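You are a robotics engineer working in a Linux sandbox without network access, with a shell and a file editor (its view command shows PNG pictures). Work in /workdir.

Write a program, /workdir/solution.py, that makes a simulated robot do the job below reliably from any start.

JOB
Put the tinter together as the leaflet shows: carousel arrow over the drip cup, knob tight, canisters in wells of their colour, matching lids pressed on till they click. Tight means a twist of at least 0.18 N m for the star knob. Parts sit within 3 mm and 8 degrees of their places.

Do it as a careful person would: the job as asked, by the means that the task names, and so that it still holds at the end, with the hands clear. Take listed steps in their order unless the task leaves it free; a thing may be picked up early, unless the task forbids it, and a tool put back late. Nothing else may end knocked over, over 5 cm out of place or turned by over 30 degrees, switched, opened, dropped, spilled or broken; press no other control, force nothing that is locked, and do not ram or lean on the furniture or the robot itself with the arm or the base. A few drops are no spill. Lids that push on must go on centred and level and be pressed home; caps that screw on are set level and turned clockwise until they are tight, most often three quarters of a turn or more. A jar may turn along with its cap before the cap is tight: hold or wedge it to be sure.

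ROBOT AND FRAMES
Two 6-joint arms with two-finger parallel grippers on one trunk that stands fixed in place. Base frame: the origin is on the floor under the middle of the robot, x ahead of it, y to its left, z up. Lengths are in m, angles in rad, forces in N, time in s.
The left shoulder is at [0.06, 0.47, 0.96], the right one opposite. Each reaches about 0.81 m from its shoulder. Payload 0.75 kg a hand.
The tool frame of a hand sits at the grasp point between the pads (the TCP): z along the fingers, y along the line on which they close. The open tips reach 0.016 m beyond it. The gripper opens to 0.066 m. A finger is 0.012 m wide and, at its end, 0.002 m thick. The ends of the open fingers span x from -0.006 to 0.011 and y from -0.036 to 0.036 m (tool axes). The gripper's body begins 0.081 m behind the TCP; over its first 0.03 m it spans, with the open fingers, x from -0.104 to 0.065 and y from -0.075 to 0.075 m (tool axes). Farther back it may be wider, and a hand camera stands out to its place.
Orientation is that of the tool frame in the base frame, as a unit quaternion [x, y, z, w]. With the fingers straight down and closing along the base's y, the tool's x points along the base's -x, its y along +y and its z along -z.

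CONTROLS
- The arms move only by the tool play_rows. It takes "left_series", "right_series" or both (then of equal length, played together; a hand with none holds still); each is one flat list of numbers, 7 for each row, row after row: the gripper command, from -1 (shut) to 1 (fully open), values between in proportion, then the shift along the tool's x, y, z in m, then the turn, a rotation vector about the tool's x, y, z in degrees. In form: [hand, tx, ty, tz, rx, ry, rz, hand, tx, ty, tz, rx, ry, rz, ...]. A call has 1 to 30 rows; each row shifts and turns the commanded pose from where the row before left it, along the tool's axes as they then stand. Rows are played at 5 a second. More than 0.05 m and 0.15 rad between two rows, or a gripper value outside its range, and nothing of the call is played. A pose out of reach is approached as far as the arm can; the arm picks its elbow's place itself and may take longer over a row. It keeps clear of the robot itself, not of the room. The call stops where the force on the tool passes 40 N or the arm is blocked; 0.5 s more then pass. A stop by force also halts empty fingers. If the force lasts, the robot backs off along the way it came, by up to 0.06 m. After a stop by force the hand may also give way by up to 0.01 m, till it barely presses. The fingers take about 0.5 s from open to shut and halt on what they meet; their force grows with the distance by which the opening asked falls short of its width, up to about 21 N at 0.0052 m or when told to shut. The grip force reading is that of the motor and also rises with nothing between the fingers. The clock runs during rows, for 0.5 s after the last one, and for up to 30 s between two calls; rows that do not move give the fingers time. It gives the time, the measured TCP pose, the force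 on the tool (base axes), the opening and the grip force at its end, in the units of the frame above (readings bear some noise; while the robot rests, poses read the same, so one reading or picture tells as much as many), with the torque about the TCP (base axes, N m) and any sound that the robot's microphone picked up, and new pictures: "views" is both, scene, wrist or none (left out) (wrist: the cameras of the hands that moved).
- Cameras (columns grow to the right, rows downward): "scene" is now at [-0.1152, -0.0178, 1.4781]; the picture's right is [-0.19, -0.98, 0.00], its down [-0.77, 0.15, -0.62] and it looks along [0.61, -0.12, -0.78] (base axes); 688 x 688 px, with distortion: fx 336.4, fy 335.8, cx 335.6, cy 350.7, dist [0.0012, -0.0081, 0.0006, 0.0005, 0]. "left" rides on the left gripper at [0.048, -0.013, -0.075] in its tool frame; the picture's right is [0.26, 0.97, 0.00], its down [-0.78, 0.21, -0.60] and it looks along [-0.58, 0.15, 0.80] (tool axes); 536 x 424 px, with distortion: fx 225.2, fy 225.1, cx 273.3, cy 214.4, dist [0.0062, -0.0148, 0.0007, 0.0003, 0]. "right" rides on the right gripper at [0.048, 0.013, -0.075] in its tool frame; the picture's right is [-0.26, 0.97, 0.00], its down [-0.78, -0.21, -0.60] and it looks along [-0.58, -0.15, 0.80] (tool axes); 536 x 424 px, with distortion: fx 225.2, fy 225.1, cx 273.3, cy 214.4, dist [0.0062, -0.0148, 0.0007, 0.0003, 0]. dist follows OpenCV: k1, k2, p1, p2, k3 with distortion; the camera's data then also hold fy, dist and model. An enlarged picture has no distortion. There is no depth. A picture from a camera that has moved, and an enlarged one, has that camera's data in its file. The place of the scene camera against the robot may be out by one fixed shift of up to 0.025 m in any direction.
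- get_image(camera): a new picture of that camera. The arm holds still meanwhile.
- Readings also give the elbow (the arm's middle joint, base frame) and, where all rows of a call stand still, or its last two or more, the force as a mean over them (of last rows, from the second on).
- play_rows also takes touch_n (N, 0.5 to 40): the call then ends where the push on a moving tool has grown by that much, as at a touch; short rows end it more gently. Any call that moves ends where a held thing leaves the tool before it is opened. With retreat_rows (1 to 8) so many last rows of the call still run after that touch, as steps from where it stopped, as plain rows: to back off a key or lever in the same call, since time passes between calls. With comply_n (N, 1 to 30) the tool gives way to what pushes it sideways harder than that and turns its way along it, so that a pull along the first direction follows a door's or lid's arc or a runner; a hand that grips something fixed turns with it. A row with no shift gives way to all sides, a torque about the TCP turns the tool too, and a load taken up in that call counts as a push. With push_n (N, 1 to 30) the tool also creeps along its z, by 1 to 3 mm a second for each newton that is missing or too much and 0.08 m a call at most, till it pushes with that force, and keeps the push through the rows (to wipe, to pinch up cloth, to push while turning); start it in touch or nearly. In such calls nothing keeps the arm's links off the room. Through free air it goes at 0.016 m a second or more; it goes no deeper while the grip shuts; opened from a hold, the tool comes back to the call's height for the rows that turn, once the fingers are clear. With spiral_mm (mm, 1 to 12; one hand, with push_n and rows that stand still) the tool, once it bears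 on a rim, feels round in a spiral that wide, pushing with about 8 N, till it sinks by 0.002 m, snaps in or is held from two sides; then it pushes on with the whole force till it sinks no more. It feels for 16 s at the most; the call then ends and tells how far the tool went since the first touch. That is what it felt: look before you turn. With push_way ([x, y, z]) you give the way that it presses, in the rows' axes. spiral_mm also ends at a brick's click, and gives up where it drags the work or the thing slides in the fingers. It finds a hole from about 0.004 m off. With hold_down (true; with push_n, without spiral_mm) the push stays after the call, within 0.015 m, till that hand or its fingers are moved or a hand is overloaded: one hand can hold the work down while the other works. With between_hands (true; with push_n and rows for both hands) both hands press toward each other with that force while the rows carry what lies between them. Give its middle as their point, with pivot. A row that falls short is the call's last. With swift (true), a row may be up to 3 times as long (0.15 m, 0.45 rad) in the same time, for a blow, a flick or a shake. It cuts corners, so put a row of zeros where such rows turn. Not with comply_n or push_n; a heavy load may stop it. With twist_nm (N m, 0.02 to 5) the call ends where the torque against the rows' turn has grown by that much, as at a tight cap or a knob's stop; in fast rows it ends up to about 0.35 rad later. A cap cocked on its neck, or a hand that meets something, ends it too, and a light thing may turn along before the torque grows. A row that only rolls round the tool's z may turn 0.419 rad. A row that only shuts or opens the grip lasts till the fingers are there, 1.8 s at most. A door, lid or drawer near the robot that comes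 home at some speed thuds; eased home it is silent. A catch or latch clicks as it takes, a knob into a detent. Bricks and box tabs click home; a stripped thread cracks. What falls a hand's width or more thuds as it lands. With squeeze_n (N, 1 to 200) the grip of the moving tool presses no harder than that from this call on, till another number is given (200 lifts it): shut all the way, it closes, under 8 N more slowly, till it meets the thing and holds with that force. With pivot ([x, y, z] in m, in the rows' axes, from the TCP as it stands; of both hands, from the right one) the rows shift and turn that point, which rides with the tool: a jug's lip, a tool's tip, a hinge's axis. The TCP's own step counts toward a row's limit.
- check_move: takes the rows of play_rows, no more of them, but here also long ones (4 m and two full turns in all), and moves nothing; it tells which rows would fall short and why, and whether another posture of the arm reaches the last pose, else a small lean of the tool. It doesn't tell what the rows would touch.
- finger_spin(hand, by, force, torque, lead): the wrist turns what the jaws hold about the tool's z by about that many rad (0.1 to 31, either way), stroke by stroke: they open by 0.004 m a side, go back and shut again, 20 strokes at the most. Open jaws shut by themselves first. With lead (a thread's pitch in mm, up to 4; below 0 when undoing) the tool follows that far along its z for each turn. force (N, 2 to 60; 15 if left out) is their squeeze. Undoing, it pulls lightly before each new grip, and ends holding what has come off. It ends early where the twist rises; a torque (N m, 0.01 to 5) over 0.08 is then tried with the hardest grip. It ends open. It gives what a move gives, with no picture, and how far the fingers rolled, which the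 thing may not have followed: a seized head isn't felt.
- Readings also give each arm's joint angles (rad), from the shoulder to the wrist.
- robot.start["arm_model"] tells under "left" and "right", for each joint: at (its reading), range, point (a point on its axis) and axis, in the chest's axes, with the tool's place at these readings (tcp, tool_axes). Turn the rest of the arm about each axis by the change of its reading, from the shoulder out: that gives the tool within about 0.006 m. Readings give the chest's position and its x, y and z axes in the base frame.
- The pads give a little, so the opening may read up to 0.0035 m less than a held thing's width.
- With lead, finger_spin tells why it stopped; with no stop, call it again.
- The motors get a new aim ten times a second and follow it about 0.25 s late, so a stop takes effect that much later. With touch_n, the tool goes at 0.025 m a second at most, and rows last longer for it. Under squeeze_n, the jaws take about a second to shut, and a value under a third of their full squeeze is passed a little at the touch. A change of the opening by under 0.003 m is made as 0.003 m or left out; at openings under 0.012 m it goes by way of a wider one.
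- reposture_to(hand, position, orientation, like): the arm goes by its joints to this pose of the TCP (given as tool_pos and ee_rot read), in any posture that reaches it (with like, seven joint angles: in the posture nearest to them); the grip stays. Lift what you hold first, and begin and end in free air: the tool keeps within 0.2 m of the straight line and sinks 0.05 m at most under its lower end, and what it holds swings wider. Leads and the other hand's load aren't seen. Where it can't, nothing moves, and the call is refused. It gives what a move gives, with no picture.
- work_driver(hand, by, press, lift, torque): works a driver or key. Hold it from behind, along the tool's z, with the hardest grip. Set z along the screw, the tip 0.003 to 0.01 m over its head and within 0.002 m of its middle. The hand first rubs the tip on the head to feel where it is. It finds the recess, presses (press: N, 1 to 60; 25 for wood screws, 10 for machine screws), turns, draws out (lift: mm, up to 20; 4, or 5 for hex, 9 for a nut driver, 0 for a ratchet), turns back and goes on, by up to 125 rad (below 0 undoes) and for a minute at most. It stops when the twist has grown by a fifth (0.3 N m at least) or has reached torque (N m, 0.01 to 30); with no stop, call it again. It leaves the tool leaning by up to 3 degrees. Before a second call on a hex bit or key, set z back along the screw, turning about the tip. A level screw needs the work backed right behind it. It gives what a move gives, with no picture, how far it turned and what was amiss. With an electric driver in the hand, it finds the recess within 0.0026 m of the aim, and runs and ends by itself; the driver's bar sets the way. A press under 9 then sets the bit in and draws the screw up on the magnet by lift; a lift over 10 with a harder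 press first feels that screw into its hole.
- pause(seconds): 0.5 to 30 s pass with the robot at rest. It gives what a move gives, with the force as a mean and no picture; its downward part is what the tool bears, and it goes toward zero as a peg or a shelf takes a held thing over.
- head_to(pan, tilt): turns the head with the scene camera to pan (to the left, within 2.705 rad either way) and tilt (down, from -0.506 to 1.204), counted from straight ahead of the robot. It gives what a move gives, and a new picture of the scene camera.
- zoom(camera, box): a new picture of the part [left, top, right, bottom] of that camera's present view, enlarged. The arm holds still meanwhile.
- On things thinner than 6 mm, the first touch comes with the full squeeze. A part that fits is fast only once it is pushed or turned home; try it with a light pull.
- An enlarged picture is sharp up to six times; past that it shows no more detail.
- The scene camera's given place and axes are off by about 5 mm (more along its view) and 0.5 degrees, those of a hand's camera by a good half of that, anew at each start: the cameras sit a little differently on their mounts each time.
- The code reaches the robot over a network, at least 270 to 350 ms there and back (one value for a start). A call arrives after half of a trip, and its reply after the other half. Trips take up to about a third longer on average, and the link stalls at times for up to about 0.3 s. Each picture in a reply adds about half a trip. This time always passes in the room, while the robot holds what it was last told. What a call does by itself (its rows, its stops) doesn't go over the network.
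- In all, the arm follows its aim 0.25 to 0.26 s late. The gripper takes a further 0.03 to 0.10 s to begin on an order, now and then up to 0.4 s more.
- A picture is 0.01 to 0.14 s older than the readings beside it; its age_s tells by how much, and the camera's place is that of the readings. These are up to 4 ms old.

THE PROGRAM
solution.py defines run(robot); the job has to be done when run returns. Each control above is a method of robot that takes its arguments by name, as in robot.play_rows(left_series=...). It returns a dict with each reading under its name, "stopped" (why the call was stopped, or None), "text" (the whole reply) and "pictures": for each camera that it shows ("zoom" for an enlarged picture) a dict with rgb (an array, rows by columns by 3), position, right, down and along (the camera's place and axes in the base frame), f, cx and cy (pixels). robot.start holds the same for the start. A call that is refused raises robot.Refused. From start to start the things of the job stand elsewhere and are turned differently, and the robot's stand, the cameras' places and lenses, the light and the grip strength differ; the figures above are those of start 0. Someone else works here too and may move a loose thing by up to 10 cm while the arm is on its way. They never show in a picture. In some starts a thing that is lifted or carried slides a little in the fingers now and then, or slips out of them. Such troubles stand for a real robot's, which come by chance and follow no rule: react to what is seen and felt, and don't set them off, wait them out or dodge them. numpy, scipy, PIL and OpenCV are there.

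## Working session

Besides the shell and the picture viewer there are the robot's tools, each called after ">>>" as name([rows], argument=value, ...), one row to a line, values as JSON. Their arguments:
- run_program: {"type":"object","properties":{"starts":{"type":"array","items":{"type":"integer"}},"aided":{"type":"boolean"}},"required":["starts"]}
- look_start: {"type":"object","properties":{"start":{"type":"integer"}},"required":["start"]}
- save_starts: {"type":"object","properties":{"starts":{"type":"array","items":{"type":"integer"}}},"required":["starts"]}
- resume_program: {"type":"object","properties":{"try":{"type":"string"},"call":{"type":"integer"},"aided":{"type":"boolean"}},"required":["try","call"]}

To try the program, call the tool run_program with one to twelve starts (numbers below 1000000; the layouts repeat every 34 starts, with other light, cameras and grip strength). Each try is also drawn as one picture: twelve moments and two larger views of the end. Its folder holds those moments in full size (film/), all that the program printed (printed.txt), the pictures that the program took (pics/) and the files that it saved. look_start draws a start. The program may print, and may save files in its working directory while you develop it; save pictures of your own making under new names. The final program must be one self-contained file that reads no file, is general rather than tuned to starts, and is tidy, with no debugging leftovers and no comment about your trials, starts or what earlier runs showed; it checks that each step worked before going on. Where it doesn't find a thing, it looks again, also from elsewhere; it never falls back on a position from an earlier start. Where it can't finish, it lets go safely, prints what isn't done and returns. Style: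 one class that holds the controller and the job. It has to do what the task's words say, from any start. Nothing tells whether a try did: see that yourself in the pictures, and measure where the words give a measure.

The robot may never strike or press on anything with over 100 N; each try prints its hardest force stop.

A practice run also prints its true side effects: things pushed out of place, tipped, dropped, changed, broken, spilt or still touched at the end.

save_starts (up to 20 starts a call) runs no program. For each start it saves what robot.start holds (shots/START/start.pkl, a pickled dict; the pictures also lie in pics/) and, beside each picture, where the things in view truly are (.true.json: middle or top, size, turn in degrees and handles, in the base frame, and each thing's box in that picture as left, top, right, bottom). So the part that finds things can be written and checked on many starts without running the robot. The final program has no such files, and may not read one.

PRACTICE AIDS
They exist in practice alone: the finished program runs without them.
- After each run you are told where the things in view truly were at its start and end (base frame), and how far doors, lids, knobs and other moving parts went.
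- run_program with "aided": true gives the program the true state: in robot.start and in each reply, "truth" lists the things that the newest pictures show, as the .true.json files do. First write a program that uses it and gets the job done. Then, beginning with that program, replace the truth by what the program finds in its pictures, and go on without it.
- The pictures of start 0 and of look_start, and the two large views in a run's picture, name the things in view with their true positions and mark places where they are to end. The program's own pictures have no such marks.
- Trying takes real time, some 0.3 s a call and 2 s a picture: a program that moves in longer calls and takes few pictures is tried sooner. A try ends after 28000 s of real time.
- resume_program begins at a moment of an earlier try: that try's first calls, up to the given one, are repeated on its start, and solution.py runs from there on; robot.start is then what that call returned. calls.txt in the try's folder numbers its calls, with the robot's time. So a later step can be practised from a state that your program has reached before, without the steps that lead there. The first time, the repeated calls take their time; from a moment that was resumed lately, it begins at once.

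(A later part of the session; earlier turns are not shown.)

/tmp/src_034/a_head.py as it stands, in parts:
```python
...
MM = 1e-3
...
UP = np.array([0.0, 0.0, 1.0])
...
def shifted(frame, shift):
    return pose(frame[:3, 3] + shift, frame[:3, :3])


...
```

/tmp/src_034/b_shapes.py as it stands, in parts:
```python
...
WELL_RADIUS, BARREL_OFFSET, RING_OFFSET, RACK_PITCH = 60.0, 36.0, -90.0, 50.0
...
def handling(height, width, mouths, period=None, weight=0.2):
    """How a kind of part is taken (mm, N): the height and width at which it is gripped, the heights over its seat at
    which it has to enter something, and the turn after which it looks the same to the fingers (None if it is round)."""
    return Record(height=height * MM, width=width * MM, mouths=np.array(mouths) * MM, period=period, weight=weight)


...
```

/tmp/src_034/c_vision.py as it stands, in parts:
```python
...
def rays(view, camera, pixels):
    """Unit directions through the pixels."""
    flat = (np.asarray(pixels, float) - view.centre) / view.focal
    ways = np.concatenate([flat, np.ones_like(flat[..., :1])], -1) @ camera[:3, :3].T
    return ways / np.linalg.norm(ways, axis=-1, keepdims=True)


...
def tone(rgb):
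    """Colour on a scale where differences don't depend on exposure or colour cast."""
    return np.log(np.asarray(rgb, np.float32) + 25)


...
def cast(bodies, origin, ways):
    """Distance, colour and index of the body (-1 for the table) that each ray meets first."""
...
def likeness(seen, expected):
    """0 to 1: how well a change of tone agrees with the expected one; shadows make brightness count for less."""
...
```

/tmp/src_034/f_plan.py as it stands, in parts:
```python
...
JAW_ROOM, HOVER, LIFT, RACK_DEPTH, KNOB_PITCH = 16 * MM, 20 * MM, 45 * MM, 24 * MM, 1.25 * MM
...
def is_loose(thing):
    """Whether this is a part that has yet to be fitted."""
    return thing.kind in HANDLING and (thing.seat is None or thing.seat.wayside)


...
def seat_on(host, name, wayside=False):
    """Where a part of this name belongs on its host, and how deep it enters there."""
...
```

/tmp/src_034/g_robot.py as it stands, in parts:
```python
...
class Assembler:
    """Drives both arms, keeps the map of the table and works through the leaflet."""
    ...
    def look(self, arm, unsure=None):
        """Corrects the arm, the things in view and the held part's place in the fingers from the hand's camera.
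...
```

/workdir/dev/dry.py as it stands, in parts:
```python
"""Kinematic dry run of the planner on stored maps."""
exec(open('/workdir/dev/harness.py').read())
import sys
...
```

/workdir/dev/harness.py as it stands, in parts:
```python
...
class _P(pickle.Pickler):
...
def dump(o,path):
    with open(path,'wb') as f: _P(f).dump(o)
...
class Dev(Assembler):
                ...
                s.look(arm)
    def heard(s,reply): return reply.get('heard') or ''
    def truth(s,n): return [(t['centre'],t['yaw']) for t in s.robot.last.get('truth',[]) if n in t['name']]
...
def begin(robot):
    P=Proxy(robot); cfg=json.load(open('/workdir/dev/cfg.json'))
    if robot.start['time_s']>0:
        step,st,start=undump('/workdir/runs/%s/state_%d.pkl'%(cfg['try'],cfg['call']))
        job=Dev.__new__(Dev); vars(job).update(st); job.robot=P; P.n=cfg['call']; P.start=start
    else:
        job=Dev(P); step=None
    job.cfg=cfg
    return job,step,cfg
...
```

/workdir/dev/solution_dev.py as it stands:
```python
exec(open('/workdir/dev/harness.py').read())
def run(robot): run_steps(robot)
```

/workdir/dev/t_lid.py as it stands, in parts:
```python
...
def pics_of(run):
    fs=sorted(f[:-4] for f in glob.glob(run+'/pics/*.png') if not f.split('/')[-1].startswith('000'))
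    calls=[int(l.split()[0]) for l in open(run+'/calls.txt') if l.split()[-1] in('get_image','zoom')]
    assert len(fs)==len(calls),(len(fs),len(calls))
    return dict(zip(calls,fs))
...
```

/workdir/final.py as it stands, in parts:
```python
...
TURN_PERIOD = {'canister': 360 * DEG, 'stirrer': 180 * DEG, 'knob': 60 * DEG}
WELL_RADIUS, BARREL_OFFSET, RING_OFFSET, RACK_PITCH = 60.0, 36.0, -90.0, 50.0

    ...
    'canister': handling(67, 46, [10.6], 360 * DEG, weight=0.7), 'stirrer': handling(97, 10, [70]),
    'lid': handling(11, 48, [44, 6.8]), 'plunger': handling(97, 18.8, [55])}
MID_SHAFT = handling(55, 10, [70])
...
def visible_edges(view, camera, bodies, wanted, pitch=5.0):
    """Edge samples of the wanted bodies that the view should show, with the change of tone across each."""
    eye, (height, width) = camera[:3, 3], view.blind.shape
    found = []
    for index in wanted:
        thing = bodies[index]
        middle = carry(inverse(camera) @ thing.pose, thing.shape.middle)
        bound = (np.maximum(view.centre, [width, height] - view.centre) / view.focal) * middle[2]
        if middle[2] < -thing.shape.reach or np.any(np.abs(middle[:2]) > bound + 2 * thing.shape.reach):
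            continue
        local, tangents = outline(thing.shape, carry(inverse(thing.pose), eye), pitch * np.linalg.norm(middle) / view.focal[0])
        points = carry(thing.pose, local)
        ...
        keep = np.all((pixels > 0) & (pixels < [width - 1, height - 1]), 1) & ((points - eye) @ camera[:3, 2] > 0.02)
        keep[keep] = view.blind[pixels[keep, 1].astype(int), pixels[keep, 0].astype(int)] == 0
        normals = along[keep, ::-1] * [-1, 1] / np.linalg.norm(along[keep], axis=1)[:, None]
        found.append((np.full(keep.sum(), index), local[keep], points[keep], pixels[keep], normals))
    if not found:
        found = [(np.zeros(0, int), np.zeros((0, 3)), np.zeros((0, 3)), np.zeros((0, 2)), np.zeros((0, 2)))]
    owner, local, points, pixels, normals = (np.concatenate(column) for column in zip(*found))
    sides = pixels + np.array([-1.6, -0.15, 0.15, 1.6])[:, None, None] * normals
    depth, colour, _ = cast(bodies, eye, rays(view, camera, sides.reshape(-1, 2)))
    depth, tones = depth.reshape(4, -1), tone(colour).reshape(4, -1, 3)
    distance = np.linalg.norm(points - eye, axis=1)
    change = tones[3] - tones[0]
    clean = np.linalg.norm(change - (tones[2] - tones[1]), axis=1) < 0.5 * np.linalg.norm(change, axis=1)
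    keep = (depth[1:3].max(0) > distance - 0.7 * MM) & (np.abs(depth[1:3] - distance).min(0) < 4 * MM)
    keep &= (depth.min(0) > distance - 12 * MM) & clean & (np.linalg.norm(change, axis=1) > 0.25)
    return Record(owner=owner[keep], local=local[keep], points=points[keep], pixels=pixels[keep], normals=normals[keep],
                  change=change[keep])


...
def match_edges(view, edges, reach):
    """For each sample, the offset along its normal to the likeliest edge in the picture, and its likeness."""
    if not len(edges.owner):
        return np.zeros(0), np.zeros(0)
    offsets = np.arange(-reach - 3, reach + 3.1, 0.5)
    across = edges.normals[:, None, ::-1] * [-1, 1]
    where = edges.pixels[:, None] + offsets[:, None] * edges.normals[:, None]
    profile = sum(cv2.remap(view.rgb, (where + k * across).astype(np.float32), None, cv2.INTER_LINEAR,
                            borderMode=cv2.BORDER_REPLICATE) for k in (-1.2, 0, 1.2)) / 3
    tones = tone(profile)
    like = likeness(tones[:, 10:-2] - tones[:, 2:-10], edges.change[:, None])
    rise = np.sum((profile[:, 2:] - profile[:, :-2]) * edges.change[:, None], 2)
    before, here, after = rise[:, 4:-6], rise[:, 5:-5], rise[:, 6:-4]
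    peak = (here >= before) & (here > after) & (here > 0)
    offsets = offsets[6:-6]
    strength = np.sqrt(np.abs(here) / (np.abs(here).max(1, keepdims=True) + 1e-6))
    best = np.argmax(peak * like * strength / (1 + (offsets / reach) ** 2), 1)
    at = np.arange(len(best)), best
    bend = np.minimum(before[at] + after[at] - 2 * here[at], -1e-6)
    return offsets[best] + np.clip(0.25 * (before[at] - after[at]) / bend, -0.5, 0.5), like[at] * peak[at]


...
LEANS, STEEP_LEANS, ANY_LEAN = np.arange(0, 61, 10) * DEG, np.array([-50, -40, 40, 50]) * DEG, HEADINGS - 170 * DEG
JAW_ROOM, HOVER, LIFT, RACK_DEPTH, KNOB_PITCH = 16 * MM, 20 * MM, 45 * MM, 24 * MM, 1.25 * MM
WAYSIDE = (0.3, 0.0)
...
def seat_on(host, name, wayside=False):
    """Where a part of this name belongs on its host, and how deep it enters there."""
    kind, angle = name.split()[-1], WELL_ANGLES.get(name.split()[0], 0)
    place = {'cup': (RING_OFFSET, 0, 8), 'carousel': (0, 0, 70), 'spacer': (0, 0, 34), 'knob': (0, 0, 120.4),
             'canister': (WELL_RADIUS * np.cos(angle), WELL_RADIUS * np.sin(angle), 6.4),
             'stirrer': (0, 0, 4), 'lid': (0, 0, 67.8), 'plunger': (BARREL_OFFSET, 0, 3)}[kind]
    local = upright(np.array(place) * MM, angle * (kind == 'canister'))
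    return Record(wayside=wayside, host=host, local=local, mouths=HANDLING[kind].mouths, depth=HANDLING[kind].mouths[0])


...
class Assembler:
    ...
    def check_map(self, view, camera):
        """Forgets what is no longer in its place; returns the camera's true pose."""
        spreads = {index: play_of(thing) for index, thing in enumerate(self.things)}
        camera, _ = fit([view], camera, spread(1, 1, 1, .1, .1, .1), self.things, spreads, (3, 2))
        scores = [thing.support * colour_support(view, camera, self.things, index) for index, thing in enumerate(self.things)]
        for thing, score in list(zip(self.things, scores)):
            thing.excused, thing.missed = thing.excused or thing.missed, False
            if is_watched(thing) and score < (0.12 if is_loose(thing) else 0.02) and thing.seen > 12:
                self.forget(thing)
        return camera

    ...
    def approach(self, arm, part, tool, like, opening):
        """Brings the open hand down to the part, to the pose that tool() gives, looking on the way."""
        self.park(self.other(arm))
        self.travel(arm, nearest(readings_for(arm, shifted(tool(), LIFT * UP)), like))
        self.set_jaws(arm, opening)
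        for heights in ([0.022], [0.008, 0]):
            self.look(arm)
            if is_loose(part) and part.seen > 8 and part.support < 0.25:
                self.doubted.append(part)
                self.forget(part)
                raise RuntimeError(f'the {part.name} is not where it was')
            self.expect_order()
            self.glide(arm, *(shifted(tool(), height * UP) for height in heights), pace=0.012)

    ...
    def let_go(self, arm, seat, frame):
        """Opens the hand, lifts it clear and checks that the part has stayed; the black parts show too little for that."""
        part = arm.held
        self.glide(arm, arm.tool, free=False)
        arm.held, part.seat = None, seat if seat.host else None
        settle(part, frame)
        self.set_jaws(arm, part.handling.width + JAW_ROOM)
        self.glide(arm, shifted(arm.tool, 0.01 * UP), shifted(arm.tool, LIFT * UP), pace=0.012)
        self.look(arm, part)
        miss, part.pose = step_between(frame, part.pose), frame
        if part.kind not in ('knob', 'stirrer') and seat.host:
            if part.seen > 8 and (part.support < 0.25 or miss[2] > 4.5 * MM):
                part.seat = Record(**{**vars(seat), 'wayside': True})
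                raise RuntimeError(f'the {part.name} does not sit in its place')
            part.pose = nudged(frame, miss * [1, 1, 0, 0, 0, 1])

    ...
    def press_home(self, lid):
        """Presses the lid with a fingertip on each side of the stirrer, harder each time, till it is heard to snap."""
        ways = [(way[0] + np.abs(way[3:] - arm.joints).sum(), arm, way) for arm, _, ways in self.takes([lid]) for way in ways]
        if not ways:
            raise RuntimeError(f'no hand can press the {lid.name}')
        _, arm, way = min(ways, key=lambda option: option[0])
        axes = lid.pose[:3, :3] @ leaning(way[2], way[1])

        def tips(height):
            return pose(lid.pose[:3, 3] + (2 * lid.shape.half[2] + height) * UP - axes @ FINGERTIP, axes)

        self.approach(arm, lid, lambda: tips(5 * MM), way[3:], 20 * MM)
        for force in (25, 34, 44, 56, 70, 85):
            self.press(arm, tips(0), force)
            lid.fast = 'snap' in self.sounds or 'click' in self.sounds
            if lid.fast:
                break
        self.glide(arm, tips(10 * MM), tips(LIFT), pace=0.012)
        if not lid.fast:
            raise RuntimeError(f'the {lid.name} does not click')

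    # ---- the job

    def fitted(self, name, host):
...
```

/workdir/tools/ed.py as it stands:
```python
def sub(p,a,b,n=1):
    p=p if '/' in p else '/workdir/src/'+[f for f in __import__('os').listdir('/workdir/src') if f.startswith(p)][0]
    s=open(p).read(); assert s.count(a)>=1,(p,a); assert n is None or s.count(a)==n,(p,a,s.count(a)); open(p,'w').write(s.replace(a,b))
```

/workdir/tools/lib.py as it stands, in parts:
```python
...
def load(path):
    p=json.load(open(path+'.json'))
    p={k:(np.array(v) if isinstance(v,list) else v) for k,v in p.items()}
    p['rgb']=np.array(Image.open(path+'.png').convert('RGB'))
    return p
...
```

```bash
cd /workdir && python - <<'E'
exec(open('tools/ed.py').read())
sub('dev/t_lid.py',"calls=[int(l.split()[0]) for l in open(run+'/calls.txt') if l.split()[-1] in('get_image','zoom')]","calls=[e[0] for e in pickle.load(open(run+'/log.pkl','rb'))[0] if e[1] in('get_image','zoom')]")
E
python dev/t_lid.py 67.8 | cut -c1-140; echo; python dev/t_lid.py 70.8 | cut -c1-140
```

```text
023_start114 green lid left [0.1 0.7 1.8 -1.8 1.6 -0.0] 45 0.51 -> [0.0 0.0 0.0 0.0 0.0 0.0] 46 0.0
023_start114 red lid left [-0.1 -0.0 3.0 2.7 -1.6 -0.0] 47 0.98 -> [0.0 0.0 0.0 0.0 0.0 0.0] 0 0.0
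023_start115 green lid left [0.4 -0.3 0.7 1.5 1.4 -0.0] 43 0.35 -> [0.2 -0.4 0.7 2.0 0.2 -0.0] 43 0.4
023_start115 red lid left [0.1 0.4 2.9 -0.1 -1.0 -0.0] 46 0.98 -> [0.2 0.4 2.8 0.1 -0.9 -0.0] 45 0.98
023_start115 blue lid left [-0.6 0.9 2.8 -1.9 -2.5 -0.0] 46 0.72 -> [-0.4 0.7 3.0 -1.1 -1.3 0.0] 50 0.72
023_start115 yellow lid left [-0.1 -0.0 2.9 -0.0 1.5 0.0] 51 0.98 -> [-0.3 0.0 2.8 0.3 1.0 0.0] 52 0.98
023_start116 green lid left [0.3 -0.1 0.5 0.8 1.5 0.0] 50 0.34 -> [0.3 -0.1 0.6 0.5 1.4 0.0] 48 0.33
023_start116 red lid left [0.5 0.7 3.3 0.0 0.3 -0.0] 45 0.98 -> [0.4 0.6 3.2 0.7 0.1 0.0] 44 1.0
023_start116 blue lid left [0.0 0.3 3.4 1.3 0.3 -0.0] 45 0.87 -> [0.1 0.4 3.5 1.4 0.6 -0.0] 46 0.87
023_start116 yellow lid left [-0.1 0.9 3.4 -2.0 1.3 -0.0] 48 0.92 -> [-0.1 0.9 3.4 -2.2 1.0 0.0] 48 0.96
027_start105 green lid left [0.4 -0.2 0.8 1.0 1.2 -0.0] 45 0.42 -> [0.0 -0.2 1.9 0.6 0.2 -0.0] 69 0.43
027_start105 red lid left [0.3 0.5 3.7 -0.1 0.1 0.0] 43 0.98 -> [0.5 0.4 3.3 0.3 -0.3 0.0] 55 0.87
027_start105 blue lid left [0.1 0.7 4.0 0.1 2.0 -0.0] 43 0.84 -> [0.7 1.0 3.5 -1.3 2.1 0.0] 72 0.85
027_start105 yellow lid left [0.0 0.1 4.0 1.0 3.0 0.0] 48 0.96 -> [0.6 0.9 3.5 -2.2 1.7 0.0] 79 0.86
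027_start139 green lid left [-0.0 0.4 0.6 -2.0 -0.4 -0.0] 45 0.29 -> [0.0 0.0 0.0 0.0 0.0 0.0] 42 0.0
027_start139 red lid left [-0.7 0.0 -0.4 0.4 -0.6 0.0] 65 0.66 -> [-0.3 1.9 -0.1 -6.1 -2.8 -0.0] 67 0.21
027_start139 red lid left [0.3 0.7 3.5 0.1 -0.1 0.0] 41 0.98 -> [1.5 0.5 2.7 -2.1 2.0 0.0] 59 0.24
027_start139 blue lid left [-0.2 0.5 3.5 0.3 -0.7 -0.0] 46 0.87 -> [-0.1 0.0 -0.0 -0.2 -0.2 -0.0] 48 0.06
027_start139 yellow lid left [0.6 0.1 3.6 1.0 4.0 -0.0] 48 0.98 -> [0.0 0.0 0.0 0.0 0.0 0.0] 0 0.0

023_start114 green lid left [0.1 0.7 1.8 -1.8 1.6 -0.0] 45 0.51 -> [0.0 0.0 0.0 0.0 0.0 0.0] 46 0.0
023_start114 red lid left [-0.1 -0.0 3.0 2.7 -1.6 -0.0] 47 0.98 -> [0.0 0.0 0.0 0.0 0.0 0.0] 0 0.0
023_start115 green lid left [0.4 -0.3 0.7 1.5 1.4 -0.0] 43 0.35 -> [0.2 -0.4 0.2 2.0 0.7 -0.0] 42 0.43
023_start115 red lid left [0.1 0.4 2.9 -0.1 -1.0 -0.0] 46 0.98 -> [0.1 0.3 0.2 -1.2 -0.1 0.0] 45 0.98
023_start115 blue lid left [-0.6 0.9 2.8 -1.9 -2.5 -0.0] 46 0.72 -> [-0.4 0.6 0.5 -2.3 -1.5 0.0] 50 0.76
023_start115 yellow lid left [-0.1 -0.0 2.9 -0.0 1.5 0.0] 51 0.98 -> [-0.3 -0.1 0.1 -0.2 -0.0 0.0] 52 0.98
023_start116 green lid left [0.3 -0.1 0.5 0.8 1.5 0.0] 50 0.34 -> [0.5 -0.1 0.1 0.7 2.1 -0.0] 49 0.39
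023_start116 red lid left [0.5 0.7 3.3 0.0 0.3 -0.0] 45 0.98 -> [0.3 0.5 0.8 -0.5 1.3 0.0] 44 1.0
023_start116 blue lid left [0.0 0.3 3.4 1.3 0.3 -0.0] 45 0.87 -> [0.1 0.3 1.2 0.2 0.5 -0.0] 47 0.81
023_start116 yellow lid left [-0.1 0.9 3.4 -2.0 1.3 -0.0] 48 0.92 -> [-0.0 0.9 0.9 -3.0 0.1 0.0] 47 0.98
027_start105 green lid left [0.4 -0.2 0.8 1.0 1.2 -0.0] 45 0.42 -> [0.0 -0.2 -0.6 0.3 0.6 0.0] 69 0.46
027_start105 red lid left [0.3 0.5 3.7 -0.1 0.1 0.0] 43 0.98 -> [0.4 0.3 0.6 -1.8 1.7 -0.0] 59 0.8
027_start105 blue lid left [0.1 0.7 4.0 0.1 2.0 -0.0] 43 0.84 -> [0.8 0.9 0.7 -2.8 2.2 0.0] 72 0.83
027_start105 yellow lid left [0.0 0.1 4.0 1.0 3.0 0.0] 48 0.96 -> [0.7 0.8 0.7 -3.6 0.5 0.0] 80 0.86
027_start139 green lid left [-0.0 0.4 0.6 -2.0 -0.4 -0.0] 45 0.29 -> [0.0 0.0 0.0 0.0 0.0 0.0] 41 0.0
027_start139 red lid left [-0.7 0.0 -0.4 0.4 -0.6 0.0] 65 0.66 -> [-1.4 2.5 0.1 -3.4 -4.8 -0.0] 66 0.33
027_start139 red lid left [0.3 0.7 3.5 0.1 -0.1 0.0] 41 0.98 -> [-1.7 0.6 8.4 2.3 -15.1 0.0] 72 0.76
027_start139 blue lid left [-0.2 0.5 3.5 0.3 -0.7 -0.0] 46 0.87 -> [-0.1 0.2 -0.0 -0.8 -0.2 -0.0] 50 0.04
027_start139 yellow lid left [0.6 0.1 3.6 1.0 4.0 -0.0] 48 0.98 -> [0.0 0.0 0.0 0.0 0.0 0.0] 0 0.0
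```

```bash
cd /workdir && python - <<'E'
exec(open('tools/ed.py').read())
sub('dev/t_lid.py',"fs=sorted(f[:-4] for f in glob.glob(run+'/pics/*.png') if not f.split('/')[-1].startswith('000'))","fs=sorted((f[:-4] for f in glob.glob(run+'/pics/*.png') if not f.split('/')[-1].startswith('000')),key=lambda f:int(f.split('/')[-1].split('_')[0]))")
sub('c_','''    depth, colour, _ = cast(bodies, eye, rays(view, camera, sides.reshape(-1, 2)))
    depth, tones = depth.reshape(4, -1), tone(colour).reshape(4, -1, 3)
''','''    depth, colour, met = cast(bodies, eye, rays(view, camera, sides.reshape(-1, 2)))
    shiny = np.array([thing.kind == 'lid' for thing in bodies] + [False])[met, None]
    depth, tones = depth.reshape(4, -1), tone(colour).reshape(4, -1, 3)
    sheen = tone(np.where(shiny, 0.8 * colour + 50, colour)).reshape(4, -1, 3)
''')
sub('c_','''                  change=change[keep])
''','''                  change=change[keep], glossy=(sheen[3] - sheen[0])[keep])
''')
sub('c_','''    like = likeness(tones[:, 10:-2] - tones[:, 2:-10], edges.change[:, None])
''','''    like = np.maximum(*(likeness(tones[:, 10:-2] - tones[:, 2:-10], change[:, None]) for change in (edges.change, edges.glossy)))
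''')
sub('c_','''    """Edge samples of the wanted bodies that the view should show, with the change of tone across each."""''','''    """Edge samples of the wanted bodies that the view should show, with the change of tone across each.

    The lids may mirror the lamps; glossy is the change of tone where they do."""''')
E
python dev/t_lid.py 70.8 | cut -c1-140
```

```text
023_start114 green lid left [0.1 0.7 1.8 -1.8 1.6 -0.0] 45 0.51 -> [0.1 0.3 0.6 -0.9 0.8 -0.0] 47 0.98
023_start114 red lid left [-0.1 -0.0 3.0 2.7 -1.6 -0.0] 47 0.98 -> [-0.3 -0.2 0.5 2.1 -0.9 0.0] 48 0.96
023_start115 green lid left [0.4 -0.3 0.7 1.5 1.4 -0.0] 43 0.35 -> [0.1 -0.6 0.5 1.6 0.5 0.0] 40 0.95
023_start115 red lid left [0.1 0.4 2.9 -0.1 -1.0 -0.0] 46 0.98 -> [0.1 0.3 0.1 -1.1 -0.1 0.0] 45 1.0
023_start115 blue lid left [-0.6 0.9 2.8 -1.9 -2.5 -0.0] 46 0.72 -> [-0.4 0.6 0.6 -2.2 -0.9 -0.0] 50 1.0
023_start115 yellow lid left [-0.1 -0.0 2.9 -0.0 1.5 0.0] 51 0.98 -> [-0.3 -0.1 0.1 -0.4 0.2 -0.0] 52 0.98
023_start116 green lid left [0.3 -0.1 0.5 0.8 1.5 0.0] 50 0.34 -> [0.5 -0.2 0.5 -0.2 2.0 -0.0] 49 0.92
023_start116 red lid left [0.5 0.7 3.3 0.0 0.3 -0.0] 45 0.98 -> [0.3 0.5 0.8 -0.6 1.5 0.0] 44 1.0
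023_start116 blue lid left [0.0 0.3 3.4 1.3 0.3 -0.0] 45 0.87 -> [0.1 0.2 1.3 0.7 0.9 0.0] 47 0.98
023_start116 yellow lid left [-0.1 0.9 3.4 -2.0 1.3 -0.0] 48 0.92 -> [-0.0 0.9 0.9 -3.0 0.1 -0.0] 47 0.98
027_start105 green lid left [0.4 -0.2 0.8 1.0 1.2 -0.0] 45 0.42 -> [0.2 -0.3 0.1 -0.8 1.6 -0.0] 47 0.96
027_start105 red lid left [0.3 0.5 3.7 -0.1 0.1 0.0] 43 0.98 -> [-0.0 0.4 1.3 -1.5 0.1 -0.0] 46 0.93
027_start105 blue lid left [0.1 0.7 4.0 0.1 2.0 -0.0] 43 0.84 -> [0.3 0.6 2.0 -1.1 2.1 -0.0] 43 1.0
027_start105 yellow lid left [0.0 0.1 4.0 1.0 3.0 0.0] 48 0.96 -> [0.0 0.1 1.5 -0.1 1.6 0.0] 51 0.94
027_start139 green lid left [-0.0 0.4 0.6 -2.0 -0.4 -0.0] 45 0.29 -> [-0.1 0.4 0.5 -1.9 -0.1 -0.0] 42 0.86
027_start139 red lid left [-0.7 0.0 -0.4 0.4 -0.6 0.0] 65 0.66 -> [0.0 0.0 0.0 0.0 0.0 0.0] 0 0.0
027_start139 red lid left [0.3 0.7 3.5 0.1 -0.1 0.0] 41 0.98 -> [0.2 0.5 1.0 -1.0 0.8 -0.0] 40 0.95
027_start139 blue lid left [-0.2 0.5 3.5 0.3 -0.7 -0.0] 46 0.87 -> [-0.0 0.4 1.5 -0.5 0.5 0.0] 49 0.98
027_start139 yellow lid left [0.6 0.1 3.6 1.0 4.0 -0.0] 48 0.98 -> [0.7 0.1 1.2 -0.3 3.0 -0.0] 48 0.98
```

```bash
cd /workdir && python - <<'E'
exec(open('tools/ed.py').read())
sub('b_',"'lid': handling(11, 48, [44, 6.8])","'lid': handling(11, 48, [41, 2.6])")
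sub('b_',"WELL_RADIUS, BARREL_OFFSET, RING_OFFSET, RACK_PITCH = 60.0, 36.0, -90.0, 50.0","WELL_RADIUS, BARREL_OFFSET, RING_OFFSET = 60.0, 36.0, -90.0")
sub('f_',"'lid': (0, 0, 67.8)","'lid': (0, 0, 70.8)")
sub('f_',"JAW_ROOM, HOVER, LIFT, RACK_DEPTH, KNOB_PITCH = 16 * MM, 20 * MM, 45 * MM, 24 * MM, 1.25 * MM","JAW_ROOM, HOVER, LIFT, RACK_DEPTH, KNOB_PITCH, LID_SNAP = 16 * MM, 20 * MM, 45 * MM, 24 * MM, 1.25 * MM, 3 * MM")
sub('f_','''    """Where a part of this name belongs on its host, and how deep it enters there."""''','''    """Where a part of this name comes to rest on its host before it is fastened, and how deep it enters there."""''')
sub('h_','''        if not lid.fast:
            raise RuntimeError(f'the {lid.name} does not click')
''','''        if not lid.fast:
            lid.seat = seat_on(lid.seat.host, lid.name, wayside=True)
            raise RuntimeError(f'the {lid.name} does not click')
        lid.pose = shifted(lid.pose, -LID_SNAP * UP)
''')
sub('h_',"if is_loose(part) and part.seen > 8 and part.support < 0.25:","if part.seat is None and part.seen > 8 and part.support < 0.25:")
sub('g_',"score < (0.12 if is_loose(thing) else 0.02)","score < (0.02 if thing.seat else 0.12)")
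sub('h_',"part.seat = Record(**{**vars(seat), 'wayside': True})","part.seat = seat_on(seat.host, part.name, wayside=True)")
sub('dev/harness.py',"    if robot.start['time_s']>0:","    cfg.update(cfg.get('starts',{}).get(os.getcwd().split('start')[-1],{}))\n    if robot.start['time_s']>0:")
sub('dev/harness.py',"    def heard(s,reply)","""    def look(s,arm,unsure=None):
        with open('looks.pkl','ab') as f: _P(f).dump((s.robot.n+1,arm.name,unsure,s.things,s.arms))
        return Assembler.look(s,arm,unsure)
    def heard(s,reply)""")
E
grep -rn "RACK_PITCH" src dev/*.py | head -3; grep -h "survey.*True" runs/023_start11[56]/trace.txt runs/027*/trace.txt | awk '{ $1="";$2=""; print}' | grep -v stirrer | awk '{print $(NF-1), $0}' | sort -n | head -24; cat dev/dry.py | head -60
```

```text
0.04   survey knob 15 0.13 0.04 True
0.08   survey knob 16 0.31 0.08 True
0.10   survey knob 15 0.33 0.10 True
0.15   survey knob 16 0.56 0.15 True
0.17   survey knob 17 0.35 0.17 True
0.18   survey spacer 20 0.40 0.18 True
0.21   survey spacer 21 0.52 0.21 True
0.22   survey cup 39 0.38 0.22 True
0.22   survey spacer 21 0.57 0.22 True
0.28   survey cup 37 0.46 0.28 True
0.28   survey spacer 20 0.70 0.28 True
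0.29   survey carousel 286 0.57 0.29 True
0.31   survey blue canister 37 0.57 0.31 True
0.32   survey carousel 285 0.56 0.32 True
0.32   survey red lid 36 0.44 0.32 True
0.32   survey yellow lid 43 0.40 0.32 True
0.33   survey blue lid 45 0.47 0.33 True
0.33   survey green lid 47 0.49 0.33 True
0.33   survey green lid 51 0.45 0.33 True
0.34   survey red canister 60 0.53 0.34 True
0.34   survey red lid 36 0.50 0.34 True
0.35   survey carousel 289 0.58 0.35 True
0.35   survey cup 32 0.53 0.35 True
0.35   survey spacer 20 0.75 0.35 True
"""Kinematic dry run of the planner on stored maps."""
exec(open('/workdir/dev/harness.py').read())
import sys
class Dry(Assembler):
    cfg={}; verbose=False
    def say(s,*a):
        if s.verbose or a[0]=='MISHAP': print('   ',*map(fmt,a))
        if a[0]=='  travel': s.trav.append(a[1:])
        if len(a)>7 and isinstance(a[5],str) and a[5]=='cost': s.mv.append((a[0],max(a[6],a[7]),a[-1] if isinstance(a[-1],str) else 'way'))
    def checkpoint(s,k): pass
    def prepare(s):
        for arm in s.arms: s.park(arm)
    def survey(s):
        for arm in s.arms: s.park(arm)
    def scout(s,n): pass
    def swing(s,arm,q): arm.joints=q; arm.parked=False; s.follow(arm); s.swings+=1
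    def set_jaws(s,arm,width,**o): arm.width=width or 0.03
    def go(s,arm,tool):
        q=nearest(readings_for(arm,tool),arm.joints); s.swing(arm,q); s.swings-=1
    def take(s,arm,part,way):
        tool=part.pose@grasp_on(part,*way[1:3]); s.park(s.other(arm))
        s.travel(arm,nearest(readings_for(arm,shifted(tool,LIFT*UP)),way[3:])); s.go(arm,tool)
        arm.width=part.handling.width; arm.held,arm.grip=part,inverse(arm.tool)@part.pose
        home=part.seat or seat_at(part.pose,RACK_DEPTH*(part.kind=='plunger' and stands(part.pose)))
        arm.home,part.seat=(home,0,way[3:]),None
        s.go(arm,shifted(tool,max(LIFT,home.depth+HOVER)*UP))
    def put(s,arm,seat,turn,like):
        part=arm.held; frame=pose_of(seat)@upright([0,0,0],turn); tool=frame@inverse(arm.grip)
        s.travel(arm,nearest(readings_for(arm,shifted(tool,(seat.depth+HOVER)*UP)),like)); s.go(arm,tool)
        arm.held,part.seat=None,seat if seat.host else None; settle(part,frame)
        arm.width+=JAW_ROOM; s.go(arm,shifted(tool,LIFT*UP))
    def tighten(s,knob):
        arm,way,angle=s.plan_strokes(knob); s.mv.append(('stroke%d'%round(angle/DEG),way[0],'final')); s.park(s.other(arm))
        s.travel(arm,nearest(readings_for(arm,shifted(knob.pose@grasp_on(knob,*way[1:3]),LIFT*UP)),way[3:]))
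        knob.fast=True; knob.pose=shifted(knob.pose,-.0074*UP)
    def press_home(s,lid): lid.fast=True
def dry(things,verbose=False,start=pickle.load(open('/workdir/shots/0/start.pkl','rb'))):
    R=type('R',(),dict(start=start,Refused=KeyError)); j=Dry(R); j.verbose=verbose; j.trav=[]; j.mv=[]; j.swings=0
    j.things=things
    if not j.named('rack'):
        P=np.array([b.pose[:2,3] for b in j.named('plunger')]); d=np.linalg.svd(P-P.mean(0))[2][0]
        j.things.append(body('rack',upright([*P.mean(0),TABLE_Z],np.arctan2(d[1],d[0])+np.pi/2)))
    t=time.time(); j.assemble()
    print('   moves',len(j.mv),'swings',j.swings,'tight travels',sum(x[0]<.03 for x in j.trav),'high',sum(max(x[1:])>.15 for x in j.trav),'%.0fs'%(time.time()-t),[(n,round(float(c),1),w) for n,c,w in j.mv if c>4 or w!='final' or 'stroke' in n])
    return j
if __name__=='__main__':
    M=pickle.load(open('/workdir/dev/maps.pkl','rb'))
    for f in glob.glob('/workdir/runs/0[2-9]*/state_*.pkl'):
        if int(f.split('_')[-1][:-4])<12 and int(f.split('/')[-2][:3])>=23:
            step,st,_=undump(f); M[f.split('/')[-2]]=[(b.name,b.pose) for b in st['things']]
    L={int(k.split('start')[-1])%34:k for k in sorted(M)}
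    for l in sorted(L):
        if len(sys.argv)<2 or str(l) in sys.argv[1:]:
            print(l,L[l]); dry([body(*b) for b in M[L[l]]],'-v' in sys.argv)
```

```bash
cd /workdir && python dev/dry.py 3 5 && cp dev/solution_dev.py solution.py && cat > dev/cfg.json <<'E'
{"until":20,"starts":{"210":{"loose":true,"dropfrom":12,"drop":{"stirrer":[0,0,null,0]}},"211":{"loose":true,"dropfrom":12,"drop":{"stirrer":[0,null,null,0]}}}}
E
```

```text
3 runs/009_start105
The tinter is assembled.
   moves 25 swings 193 tight travels 0 high 5 61s [('blue lid', 4.4, 'way'), ('stroke60', 1.6, 'final'), ('stirrer', 1.1, 'way'), ('green lid', 1.7, 'way'), ('plunger', 2.5, 'way')]
5 runs/009_start107
The tinter is assembled.
   moves 25 swings 174 tight travels 0 high 2 55s [('blue lid', 2.6, 'way'), ('spacer', 1.6, 'way'), ('knob', 1.0, 'way'), ('stroke120', 1.5, 'final'), ('plunger', 1.9, 'way'), ('plunger', 5.8, 'final')]
```

>>> run_program(starts=[210,211,212,213])

```text
start 210: the program ran to its end; ended at 2167 s after 1447 calls; force stops 27, the hardest at 50 N; side effects: none; picture: runs/035_start210/film.png
truly, at the start (base frame, m): drip cup middle [0.384, 0.401, 0.756], turned -87.0 degrees; tinter carousel middle [0.514, 0.229, 0.757], turned -99.0 degrees; brass spacer middle [0.483, 0.394, 0.744], turned -111.0 degrees; red tint canister middle [0.335, -0.243, 0.777], turned 6.0 degrees; tint stirrer middle [0.604, -0.14, 0.794], turned -36.0 degrees; pump plunger middle [0.721, -0.228, 0.799], turned -103.0 degrees; yellow tint canister middle [0.358, -0.086, 0.777], turned -8.0 degrees; tint stirrer middle [0.605, -0.255, 0.794], turned 4.0 degrees; pump plunger middle [0.709, -0.277, 0.799], turned -103.0 degrees; blue tint canister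 middle [0.444, -0.335, 0.777], turned 34.0 degrees; tint stirrer middle [0.607, -0.317, 0.794], turned 3.0 degrees; pump plunger middle [0.698, -0.325, 0.799], turned -103.0 degrees; green tint canister middle [0.447, -0.176, 0.777], turned 11.0 degrees; tint stirrer middle [0.621, -0.391, 0.794], turned -18.0 degrees; pump plunger middle [0.686, -0.374, 0.799], turned -103.0 degrees; star knob middle [0.635, 0.445, 0.754], turned -92.0 degrees
truly, at the end (base frame, m): drip cup middle [0.45, -0.011, 0.764], turned -175.0 degrees; tinter carousel middle [0.54, -0.01, 0.827], turned -88.0 degrees; brass spacer middle [0.54, -0.01, 0.848], turned -97.0 degrees; red tint canister middle [0.487, 0.038, 0.853], turned 137.0 degrees; tint stirrer middle [0.579, 0.035, 0.874], turned -92.0 degrees; pump plunger middle [0.721, -0.228, 0.799], turned -103.0 degrees; yellow tint canister middle [0.49, -0.063, 0.853], turned -133.0 degrees; tint stirrer middle [0.584, -0.053, 0.874], turned 28.0 degrees; pump plunger middle [0.709, -0.277, 0.799], turned -103.0 degrees; blue tint canister middle [0.593, -0.059, 0.853], turned -41.0 degrees; tint stirrer middle [0.495, 0.03, 0.874], turned -75.0 degrees; pump plunger middle [0.698, -0.325, 0.799], turned -103.0 degrees; green tint canister middle [0.587, 0.043, 0.853], turned 48.0 degrees; tint stirrer middle [0.498, -0.055, 0.874], turned 15.0 degrees; pump plunger middle [0.686, -0.374, 0.799], turned -103.0 degrees; star knob middle [0.54, -0.01, 0.874], turned -139.0 degrees
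he readings
Trouble: the green lid does not click.
1098 t1630 STOP stopped in row 9 (left hand): the force on the tool passed its limit at 41 N (the readings
1099 t1631 STOP stopped in row 6 (left hand): the force on the tool passed its limit at 46 N (the readings
Trouble: the green lid does not click.
1145 t1702 STOP stopped in row 8 (left hand): the force on the tool passed its limit at 44 N (the readings
1146 t1704 STOP stopped in row 7 (left hand): the force on the tool passed its limit at 45 N (the readings
Trouble: the green lid does not click.
1191 t1774 STOP stopped in row 8 (left hand): the force on the tool passed its limit at 44 N (the readings
1192 t1776 STOP stopped in row 6 (left hand): the force on the tool passed its limit at 41 N (the readings
Trouble: the green lid does not click.
1242 t1853 STOP stopped in row 9 (left hand): the force on the tool passed its limit at 44 N (the readings
1243 t1855 STOP stopped in row 7 (left hand): the force on the tool passed its limit at 45 N (the readings
Trouble: the green lid does not click.
1289 t1926 STOP stopped in row 8 (left hand): the force on the tool passed its limit at 43 N (the readings
1290 t1928 STOP stopped in row 6 (left hand): the force on the tool passed its limit at 46 N (the readings
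Trouble: the green lid does not click.
1342 t2005 STOP stopped in row 9 (left hand): the force on the tool passed its limit at 42 N (the readings
1343 t2007 STOP stopped in row 8 (left hand): the force on the tool passed its limit at 50 N (the readings
1344 t2009 STOP stopped in row 6 (left hand): the force on the tool passed its limit at 45 N (the readings
Trouble: the green lid does not click.
1394 t2085 STOP stopped in row 8 (left hand): the force on the tool passed its limit at 44 N (the readings
1395 t2087 STOP stopped in row 5 (left hand): the force on the tool passed its limit at 44 N (the readings
Trouble: the green lid does not click.
1440 t2155 STOP stopped in row 9 (left hand): the force on the tool passed its limit at 41 N (the readings
1441 t2157 STOP stopped in row 7 (left hand): the force on the tool passed its limit at 45 N (the readings
1442 t2159 STOP stopped in row 7 (left hand): the force on the tool passed its limit at 44 N (the readings
Trouble: the green lid does not click.
Giving up: the lid step could not be finished.
Not done: green lid on the green canister, plunger on the green canister, plunger on the red canister, plunger on the blue canister, plunger on the yellow canister

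start 211: the program ran to its end; ended at 466 s after 274 calls; force stops 25, the hardest at 54 N; side effects: none; picture: runs/035_start211/film.png
truly, at the start (base frame, m): drip cup middle [0.352, 0.282, 0.756], turned -90.0 degrees; tinter carousel middle [0.483, 0.093, 0.757], turned -89.0 degrees; brass spacer middle [0.494, 0.317, 0.744], turned -112.0 degrees; red tint canister middle [0.417, -0.407, 0.777], turned 7.0 degrees; tint stirrer middle [0.626, -0.263, 0.794], turned 11.0 degrees; pump plunger middle [0.745, -0.272, 0.799], turned -94.0 degrees; yellow tint canister middle [0.333, -0.195, 0.777], turned 3.0 degrees; tint stirrer middle [0.62, -0.348, 0.794], turned 21.0 degrees; pump plunger middle [0.742, -0.322, 0.799], turned -94.0 degrees; blue tint canister middle [0.373, -0.488, 0.777], turned 2.0 degrees; tint stirrer middle [0.615, -0.419, 0.794], turned -1.0 degrees; pump plunger middle [0.739, -0.372, 0.799], turned -94.0 degrees; green tint canister middle [0.356, -0.316, 0.777], turned -20.0 degrees; tint stirrer middle [0.645, -0.482, 0.794], turned 0.0 degrees; pump plunger middle [0.735, -0.422, 0.799], turned -94.0 degrees; star knob middle [0.559, 0.266, 0.754], turned -94.0 degrees
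truly, at the end (base frame, m): drip cup middle [0.45, -0.111, 0.764], turned -74.0 degrees; tinter carousel middle [0.54, -0.11, 0.827], turned -90.0 degrees; brass spacer middle [0.494, 0.317, 0.744], turned -112.0 degrees; red tint canister middle [0.417, -0.407, 0.777], turned 7.0 degrees; tint stirrer middle [0.626, -0.263, 0.794], turned 11.0 degrees; pump plunger middle [0.745, -0.272, 0.799], turned -94.0 degrees; yellow tint canister middle [0.333, -0.195, 0.777], turned 3.0 degrees; tint stirrer middle [0.62, -0.348, 0.794], turned 21.0 degrees; pump plunger middle [0.742, -0.322, 0.799], turned -94.0 degrees; blue tint canister middle [0.373, -0.488, 0.777], turned 2.0 degrees; tint stirrer middle [0.615, -0.419, 0.794], turned -1.0 degrees; pump plunger middle [0.739, -0.372, 0.799], turned -94.0 degrees; green tint canister middle [0.356, -0.316, 0.777], turned -20.0 degrees; tint stirrer middle [0.645, -0.482, 0.794], turned 0.0 degrees; pump plunger middle [0.735, -0.422, 0.799], turned -94.0 degrees; star knob middle [0.559, 0.266, 0.754], turned -94.0 degrees
it at 52 N (the reading
173 t264 STOP stopped in row 7 (right hand): the force on the tool passed its limit at 46 N (the reading
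175 t266 STOP stopped in row 4 (right hand): the force on the tool passed its limit at 52 N (the reading
177 t269 STOP stopped in row 8 (right hand): the force on the tool passed its limit at 43 N (the reading
179 t272 STOP stopped in row 5 (right hand): the force on the tool passed its limit at 48 N (the reading
181 t275 STOP stopped in row 7 (right hand): the force on the tool passed its limit at 43 N (the reading
183 t278 STOP stopped in row 5 (right hand): the force on the tool passed its limit at 47 N (the reading
185 t281 STOP stopped in row 8 (right hand): the force on the tool passed its limit at 44 N (the reading
187 t283 STOP stopped in row 5 (right hand): the force on the tool passed its limit at 45 N (the reading
189 t286 STOP stopped in row 8 (right hand): the force on the tool passed its limit at 43 N (the reading
191 t289 STOP stopped in row 5 (right hand): the force on the tool passed its limit at 51 N (the reading
193 t292 STOP stopped in row 8 (right hand): the force on the tool passed its limit at 46 N (the reading
195 t295 STOP stopped in row 5 (right hand): the force on the tool passed its limit at 48 N (the reading
197 t298 STOP stopped in row 8 (right hand): the force on the tool passed its limit at 44 N (the reading
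Trouble: the carousel does not go into its place.
While putting it back: the right arm has no free way.
Trouble: the carousel seems to have been moved.
Trouble: the carousel seems to have been moved.
Trouble: the carousel seems to have been moved.
Trouble: the carousel seems to have been moved.
Trouble: the carousel seems to have been moved.
Trouble: the carousel seems to have been moved.
Trouble: the carousel seems to have been moved.
Trouble: the carousel seems to have been moved.
Giving up: the carousel step could not be finished.
Not done: carousel on the base, spacer on the carousel, knob on the base, green canister on the carousel, red canister on the carousel, blue canister on the carousel, yellow canister on the carousel, stirrer on the green canister, stirrer on the red canister, stirrer on the blue canister, stirrer on the yellow canister, green lid on the green canister, red lid on the red canister, blue lid on the blue canister, yellow lid on the yellow canister, plunger on the green canister, plunger on the red canister, plunger on the blue canister, plunger on the yellow canister

start 212: the program ran to its end; ended at 1436 s after 888 calls; force stops 0; side effects: none; picture: runs/035_start212/film.png
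truly, at the start (base frame, m): drip cup middle [0.34, 0.308, 0.756], turned -55.0 degrees; tinter carousel middle [0.45, 0.114, 0.757], turned -75.0 degrees; brass spacer middle [0.495, 0.337, 0.744], turned -70.0 degrees; red tint canister middle [0.336, -0.367, 0.777], turned -2.0 degrees; tint stirrer middle [0.616, -0.231, 0.794], turned 12.0 degrees; pump plunger middle [0.721, -0.224, 0.799], turned -70.0 degrees; yellow tint canister middle [0.33, -0.222, 0.777], turned -13.0 degrees; tint stirrer middle [0.614, -0.304, 0.794], turned -25.0 degrees; pump plunger middle [0.738, -0.271, 0.799], turned -70.0 degrees; blue tint canister middle [0.41, -0.455, 0.777], turned -5.0 degrees; tint stirrer middle [0.617, -0.403, 0.794], turned -9.0 degrees; pump plunger middle [0.755, -0.318, 0.799], turned -70.0 degrees; green tint canister middle [0.448, -0.231, 0.777], turned -2.0 degrees; tint stirrer middle [0.615, -0.494, 0.794], turned 10.0 degrees; pump plunger middle [0.772, -0.365, 0.799], turned -70.0 degrees; star knob middle [0.595, 0.345, 0.754], turned -99.0 degrees
truly, at the end (base frame, m): drip cup middle [0.45, -0.11, 0.764], turned -13.0 degrees; tinter carousel middle [0.54, -0.11, 0.827], turned -90.0 degrees; brass spacer middle [0.54, -0.11, 0.848], turned -141.0 degrees; red tint canister middle [0.489, -0.06, 0.853], turned 135.0 degrees; tint stirrer middle [0.583, -0.15, 0.874], turned -57.0 degrees; pump plunger middle [0.609, -0.176, 0.873], turned -41.0 degrees; yellow tint canister middle [0.49, -0.16, 0.853], turned -135.0 degrees; tint stirrer middle [0.499, -0.151, 0.874], turned -2.0 degrees; pump plunger middle [0.473, -0.177, 0.873], turned -44.0 degrees; blue tint canister middle [0.591, -0.159, 0.853], turned -45.0 degrees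; tint stirrer middle [0.497, -0.069, 0.874], turned 22.0 degrees; pump plunger middle [0.607, -0.042, 0.873], turned -48.0 degrees; green tint canister middle [0.59, -0.059, 0.853], turned 46.0 degrees; tint stirrer middle [0.581, -0.068, 0.874], turned 36.0 degrees; pump plunger middle [0.472, -0.043, 0.873], turned -75.0 degrees; star knob middle [0.54, -0.11, 0.867], turned -178.0 degrees
Trouble: the knob is not where it was.
Trouble: the plunger is not where it was.
The tinter is assembled.

start 213: the program ran to its end; ended at 1403 s after 838 calls; force stops 0; side effects: none; picture: runs/035_start213/film.png
truly, at the start (base frame, m): drip cup middle [0.417, 0.428, 0.756], turned -62.0 degrees; tinter carousel middle [0.484, 0.238, 0.757], turned -87.0 degrees; brass spacer middle [0.526, 0.433, 0.744], turned -108.0 degrees; red tint canister middle [0.336, -0.326, 0.777], turned -4.0 degrees; tint stirrer middle [0.59, -0.158, 0.794], turned 2.0 degrees; pump plunger middle [0.708, -0.162, 0.799], turned -79.0 degrees; yellow tint canister middle [0.357, -0.135, 0.777], turned -15.0 degrees; tint stirrer middle [0.648, -0.243, 0.794], turned 2.0 degrees; pump plunger middle [0.717, -0.211, 0.799], turned -79.0 degrees; blue tint canister middle [0.379, -0.401, 0.777], turned -4.0 degrees; tint stirrer middle [0.61, -0.304, 0.794], turned -6.0 degrees; pump plunger middle [0.727, -0.26, 0.799], turned -79.0 degrees; green tint canister middle [0.434, -0.271, 0.777], turned 15.0 degrees; tint stirrer middle [0.637, -0.43, 0.794], turned -23.0 degrees; pump plunger middle [0.736, -0.309, 0.799], turned -79.0 degrees; star knob middle [0.616, 0.407, 0.754], turned -72.0 degrees
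truly, at the end (base frame, m): drip cup middle [0.45, -0.009, 0.764], turned -142.0 degrees; tinter carousel middle [0.54, -0.01, 0.827], turned -90.0 degrees; brass spacer middle [0.54, -0.01, 0.848], turned -103.0 degrees; red tint canister middle [0.489, 0.041, 0.853], turned 135.0 degrees; tint stirrer middle [0.498, -0.053, 0.874], turned 16.0 degrees; pump plunger middle [0.472, -0.078, 0.873], turned -64.0 degrees; yellow tint canister middle [0.49, -0.061, 0.853], turned -137.0 degrees; tint stirrer middle [0.582, -0.051, 0.874], turned 18.0 degrees; pump plunger middle [0.607, -0.077, 0.873], turned -51.0 degrees; blue tint canister middle [0.59, -0.06, 0.853], turned -45.0 degrees; tint stirrer middle [0.496, 0.032, 0.874], turned 11.0 degrees; pump plunger middle [0.471, 0.059, 0.873], turned -57.0 degrees; green tint canister middle [0.591, 0.041, 0.853], turned 45.0 degrees; tint stirrer middle [0.583, 0.033, 0.874], turned -45.0 degrees; pump plunger middle [0.608, 0.058, 0.873], turned -46.0 degrees; star knob middle [0.54, -0.01, 0.867], turned -92.0 degrees
Trouble: the knob is not where it was.
The tinter is assembled.
```

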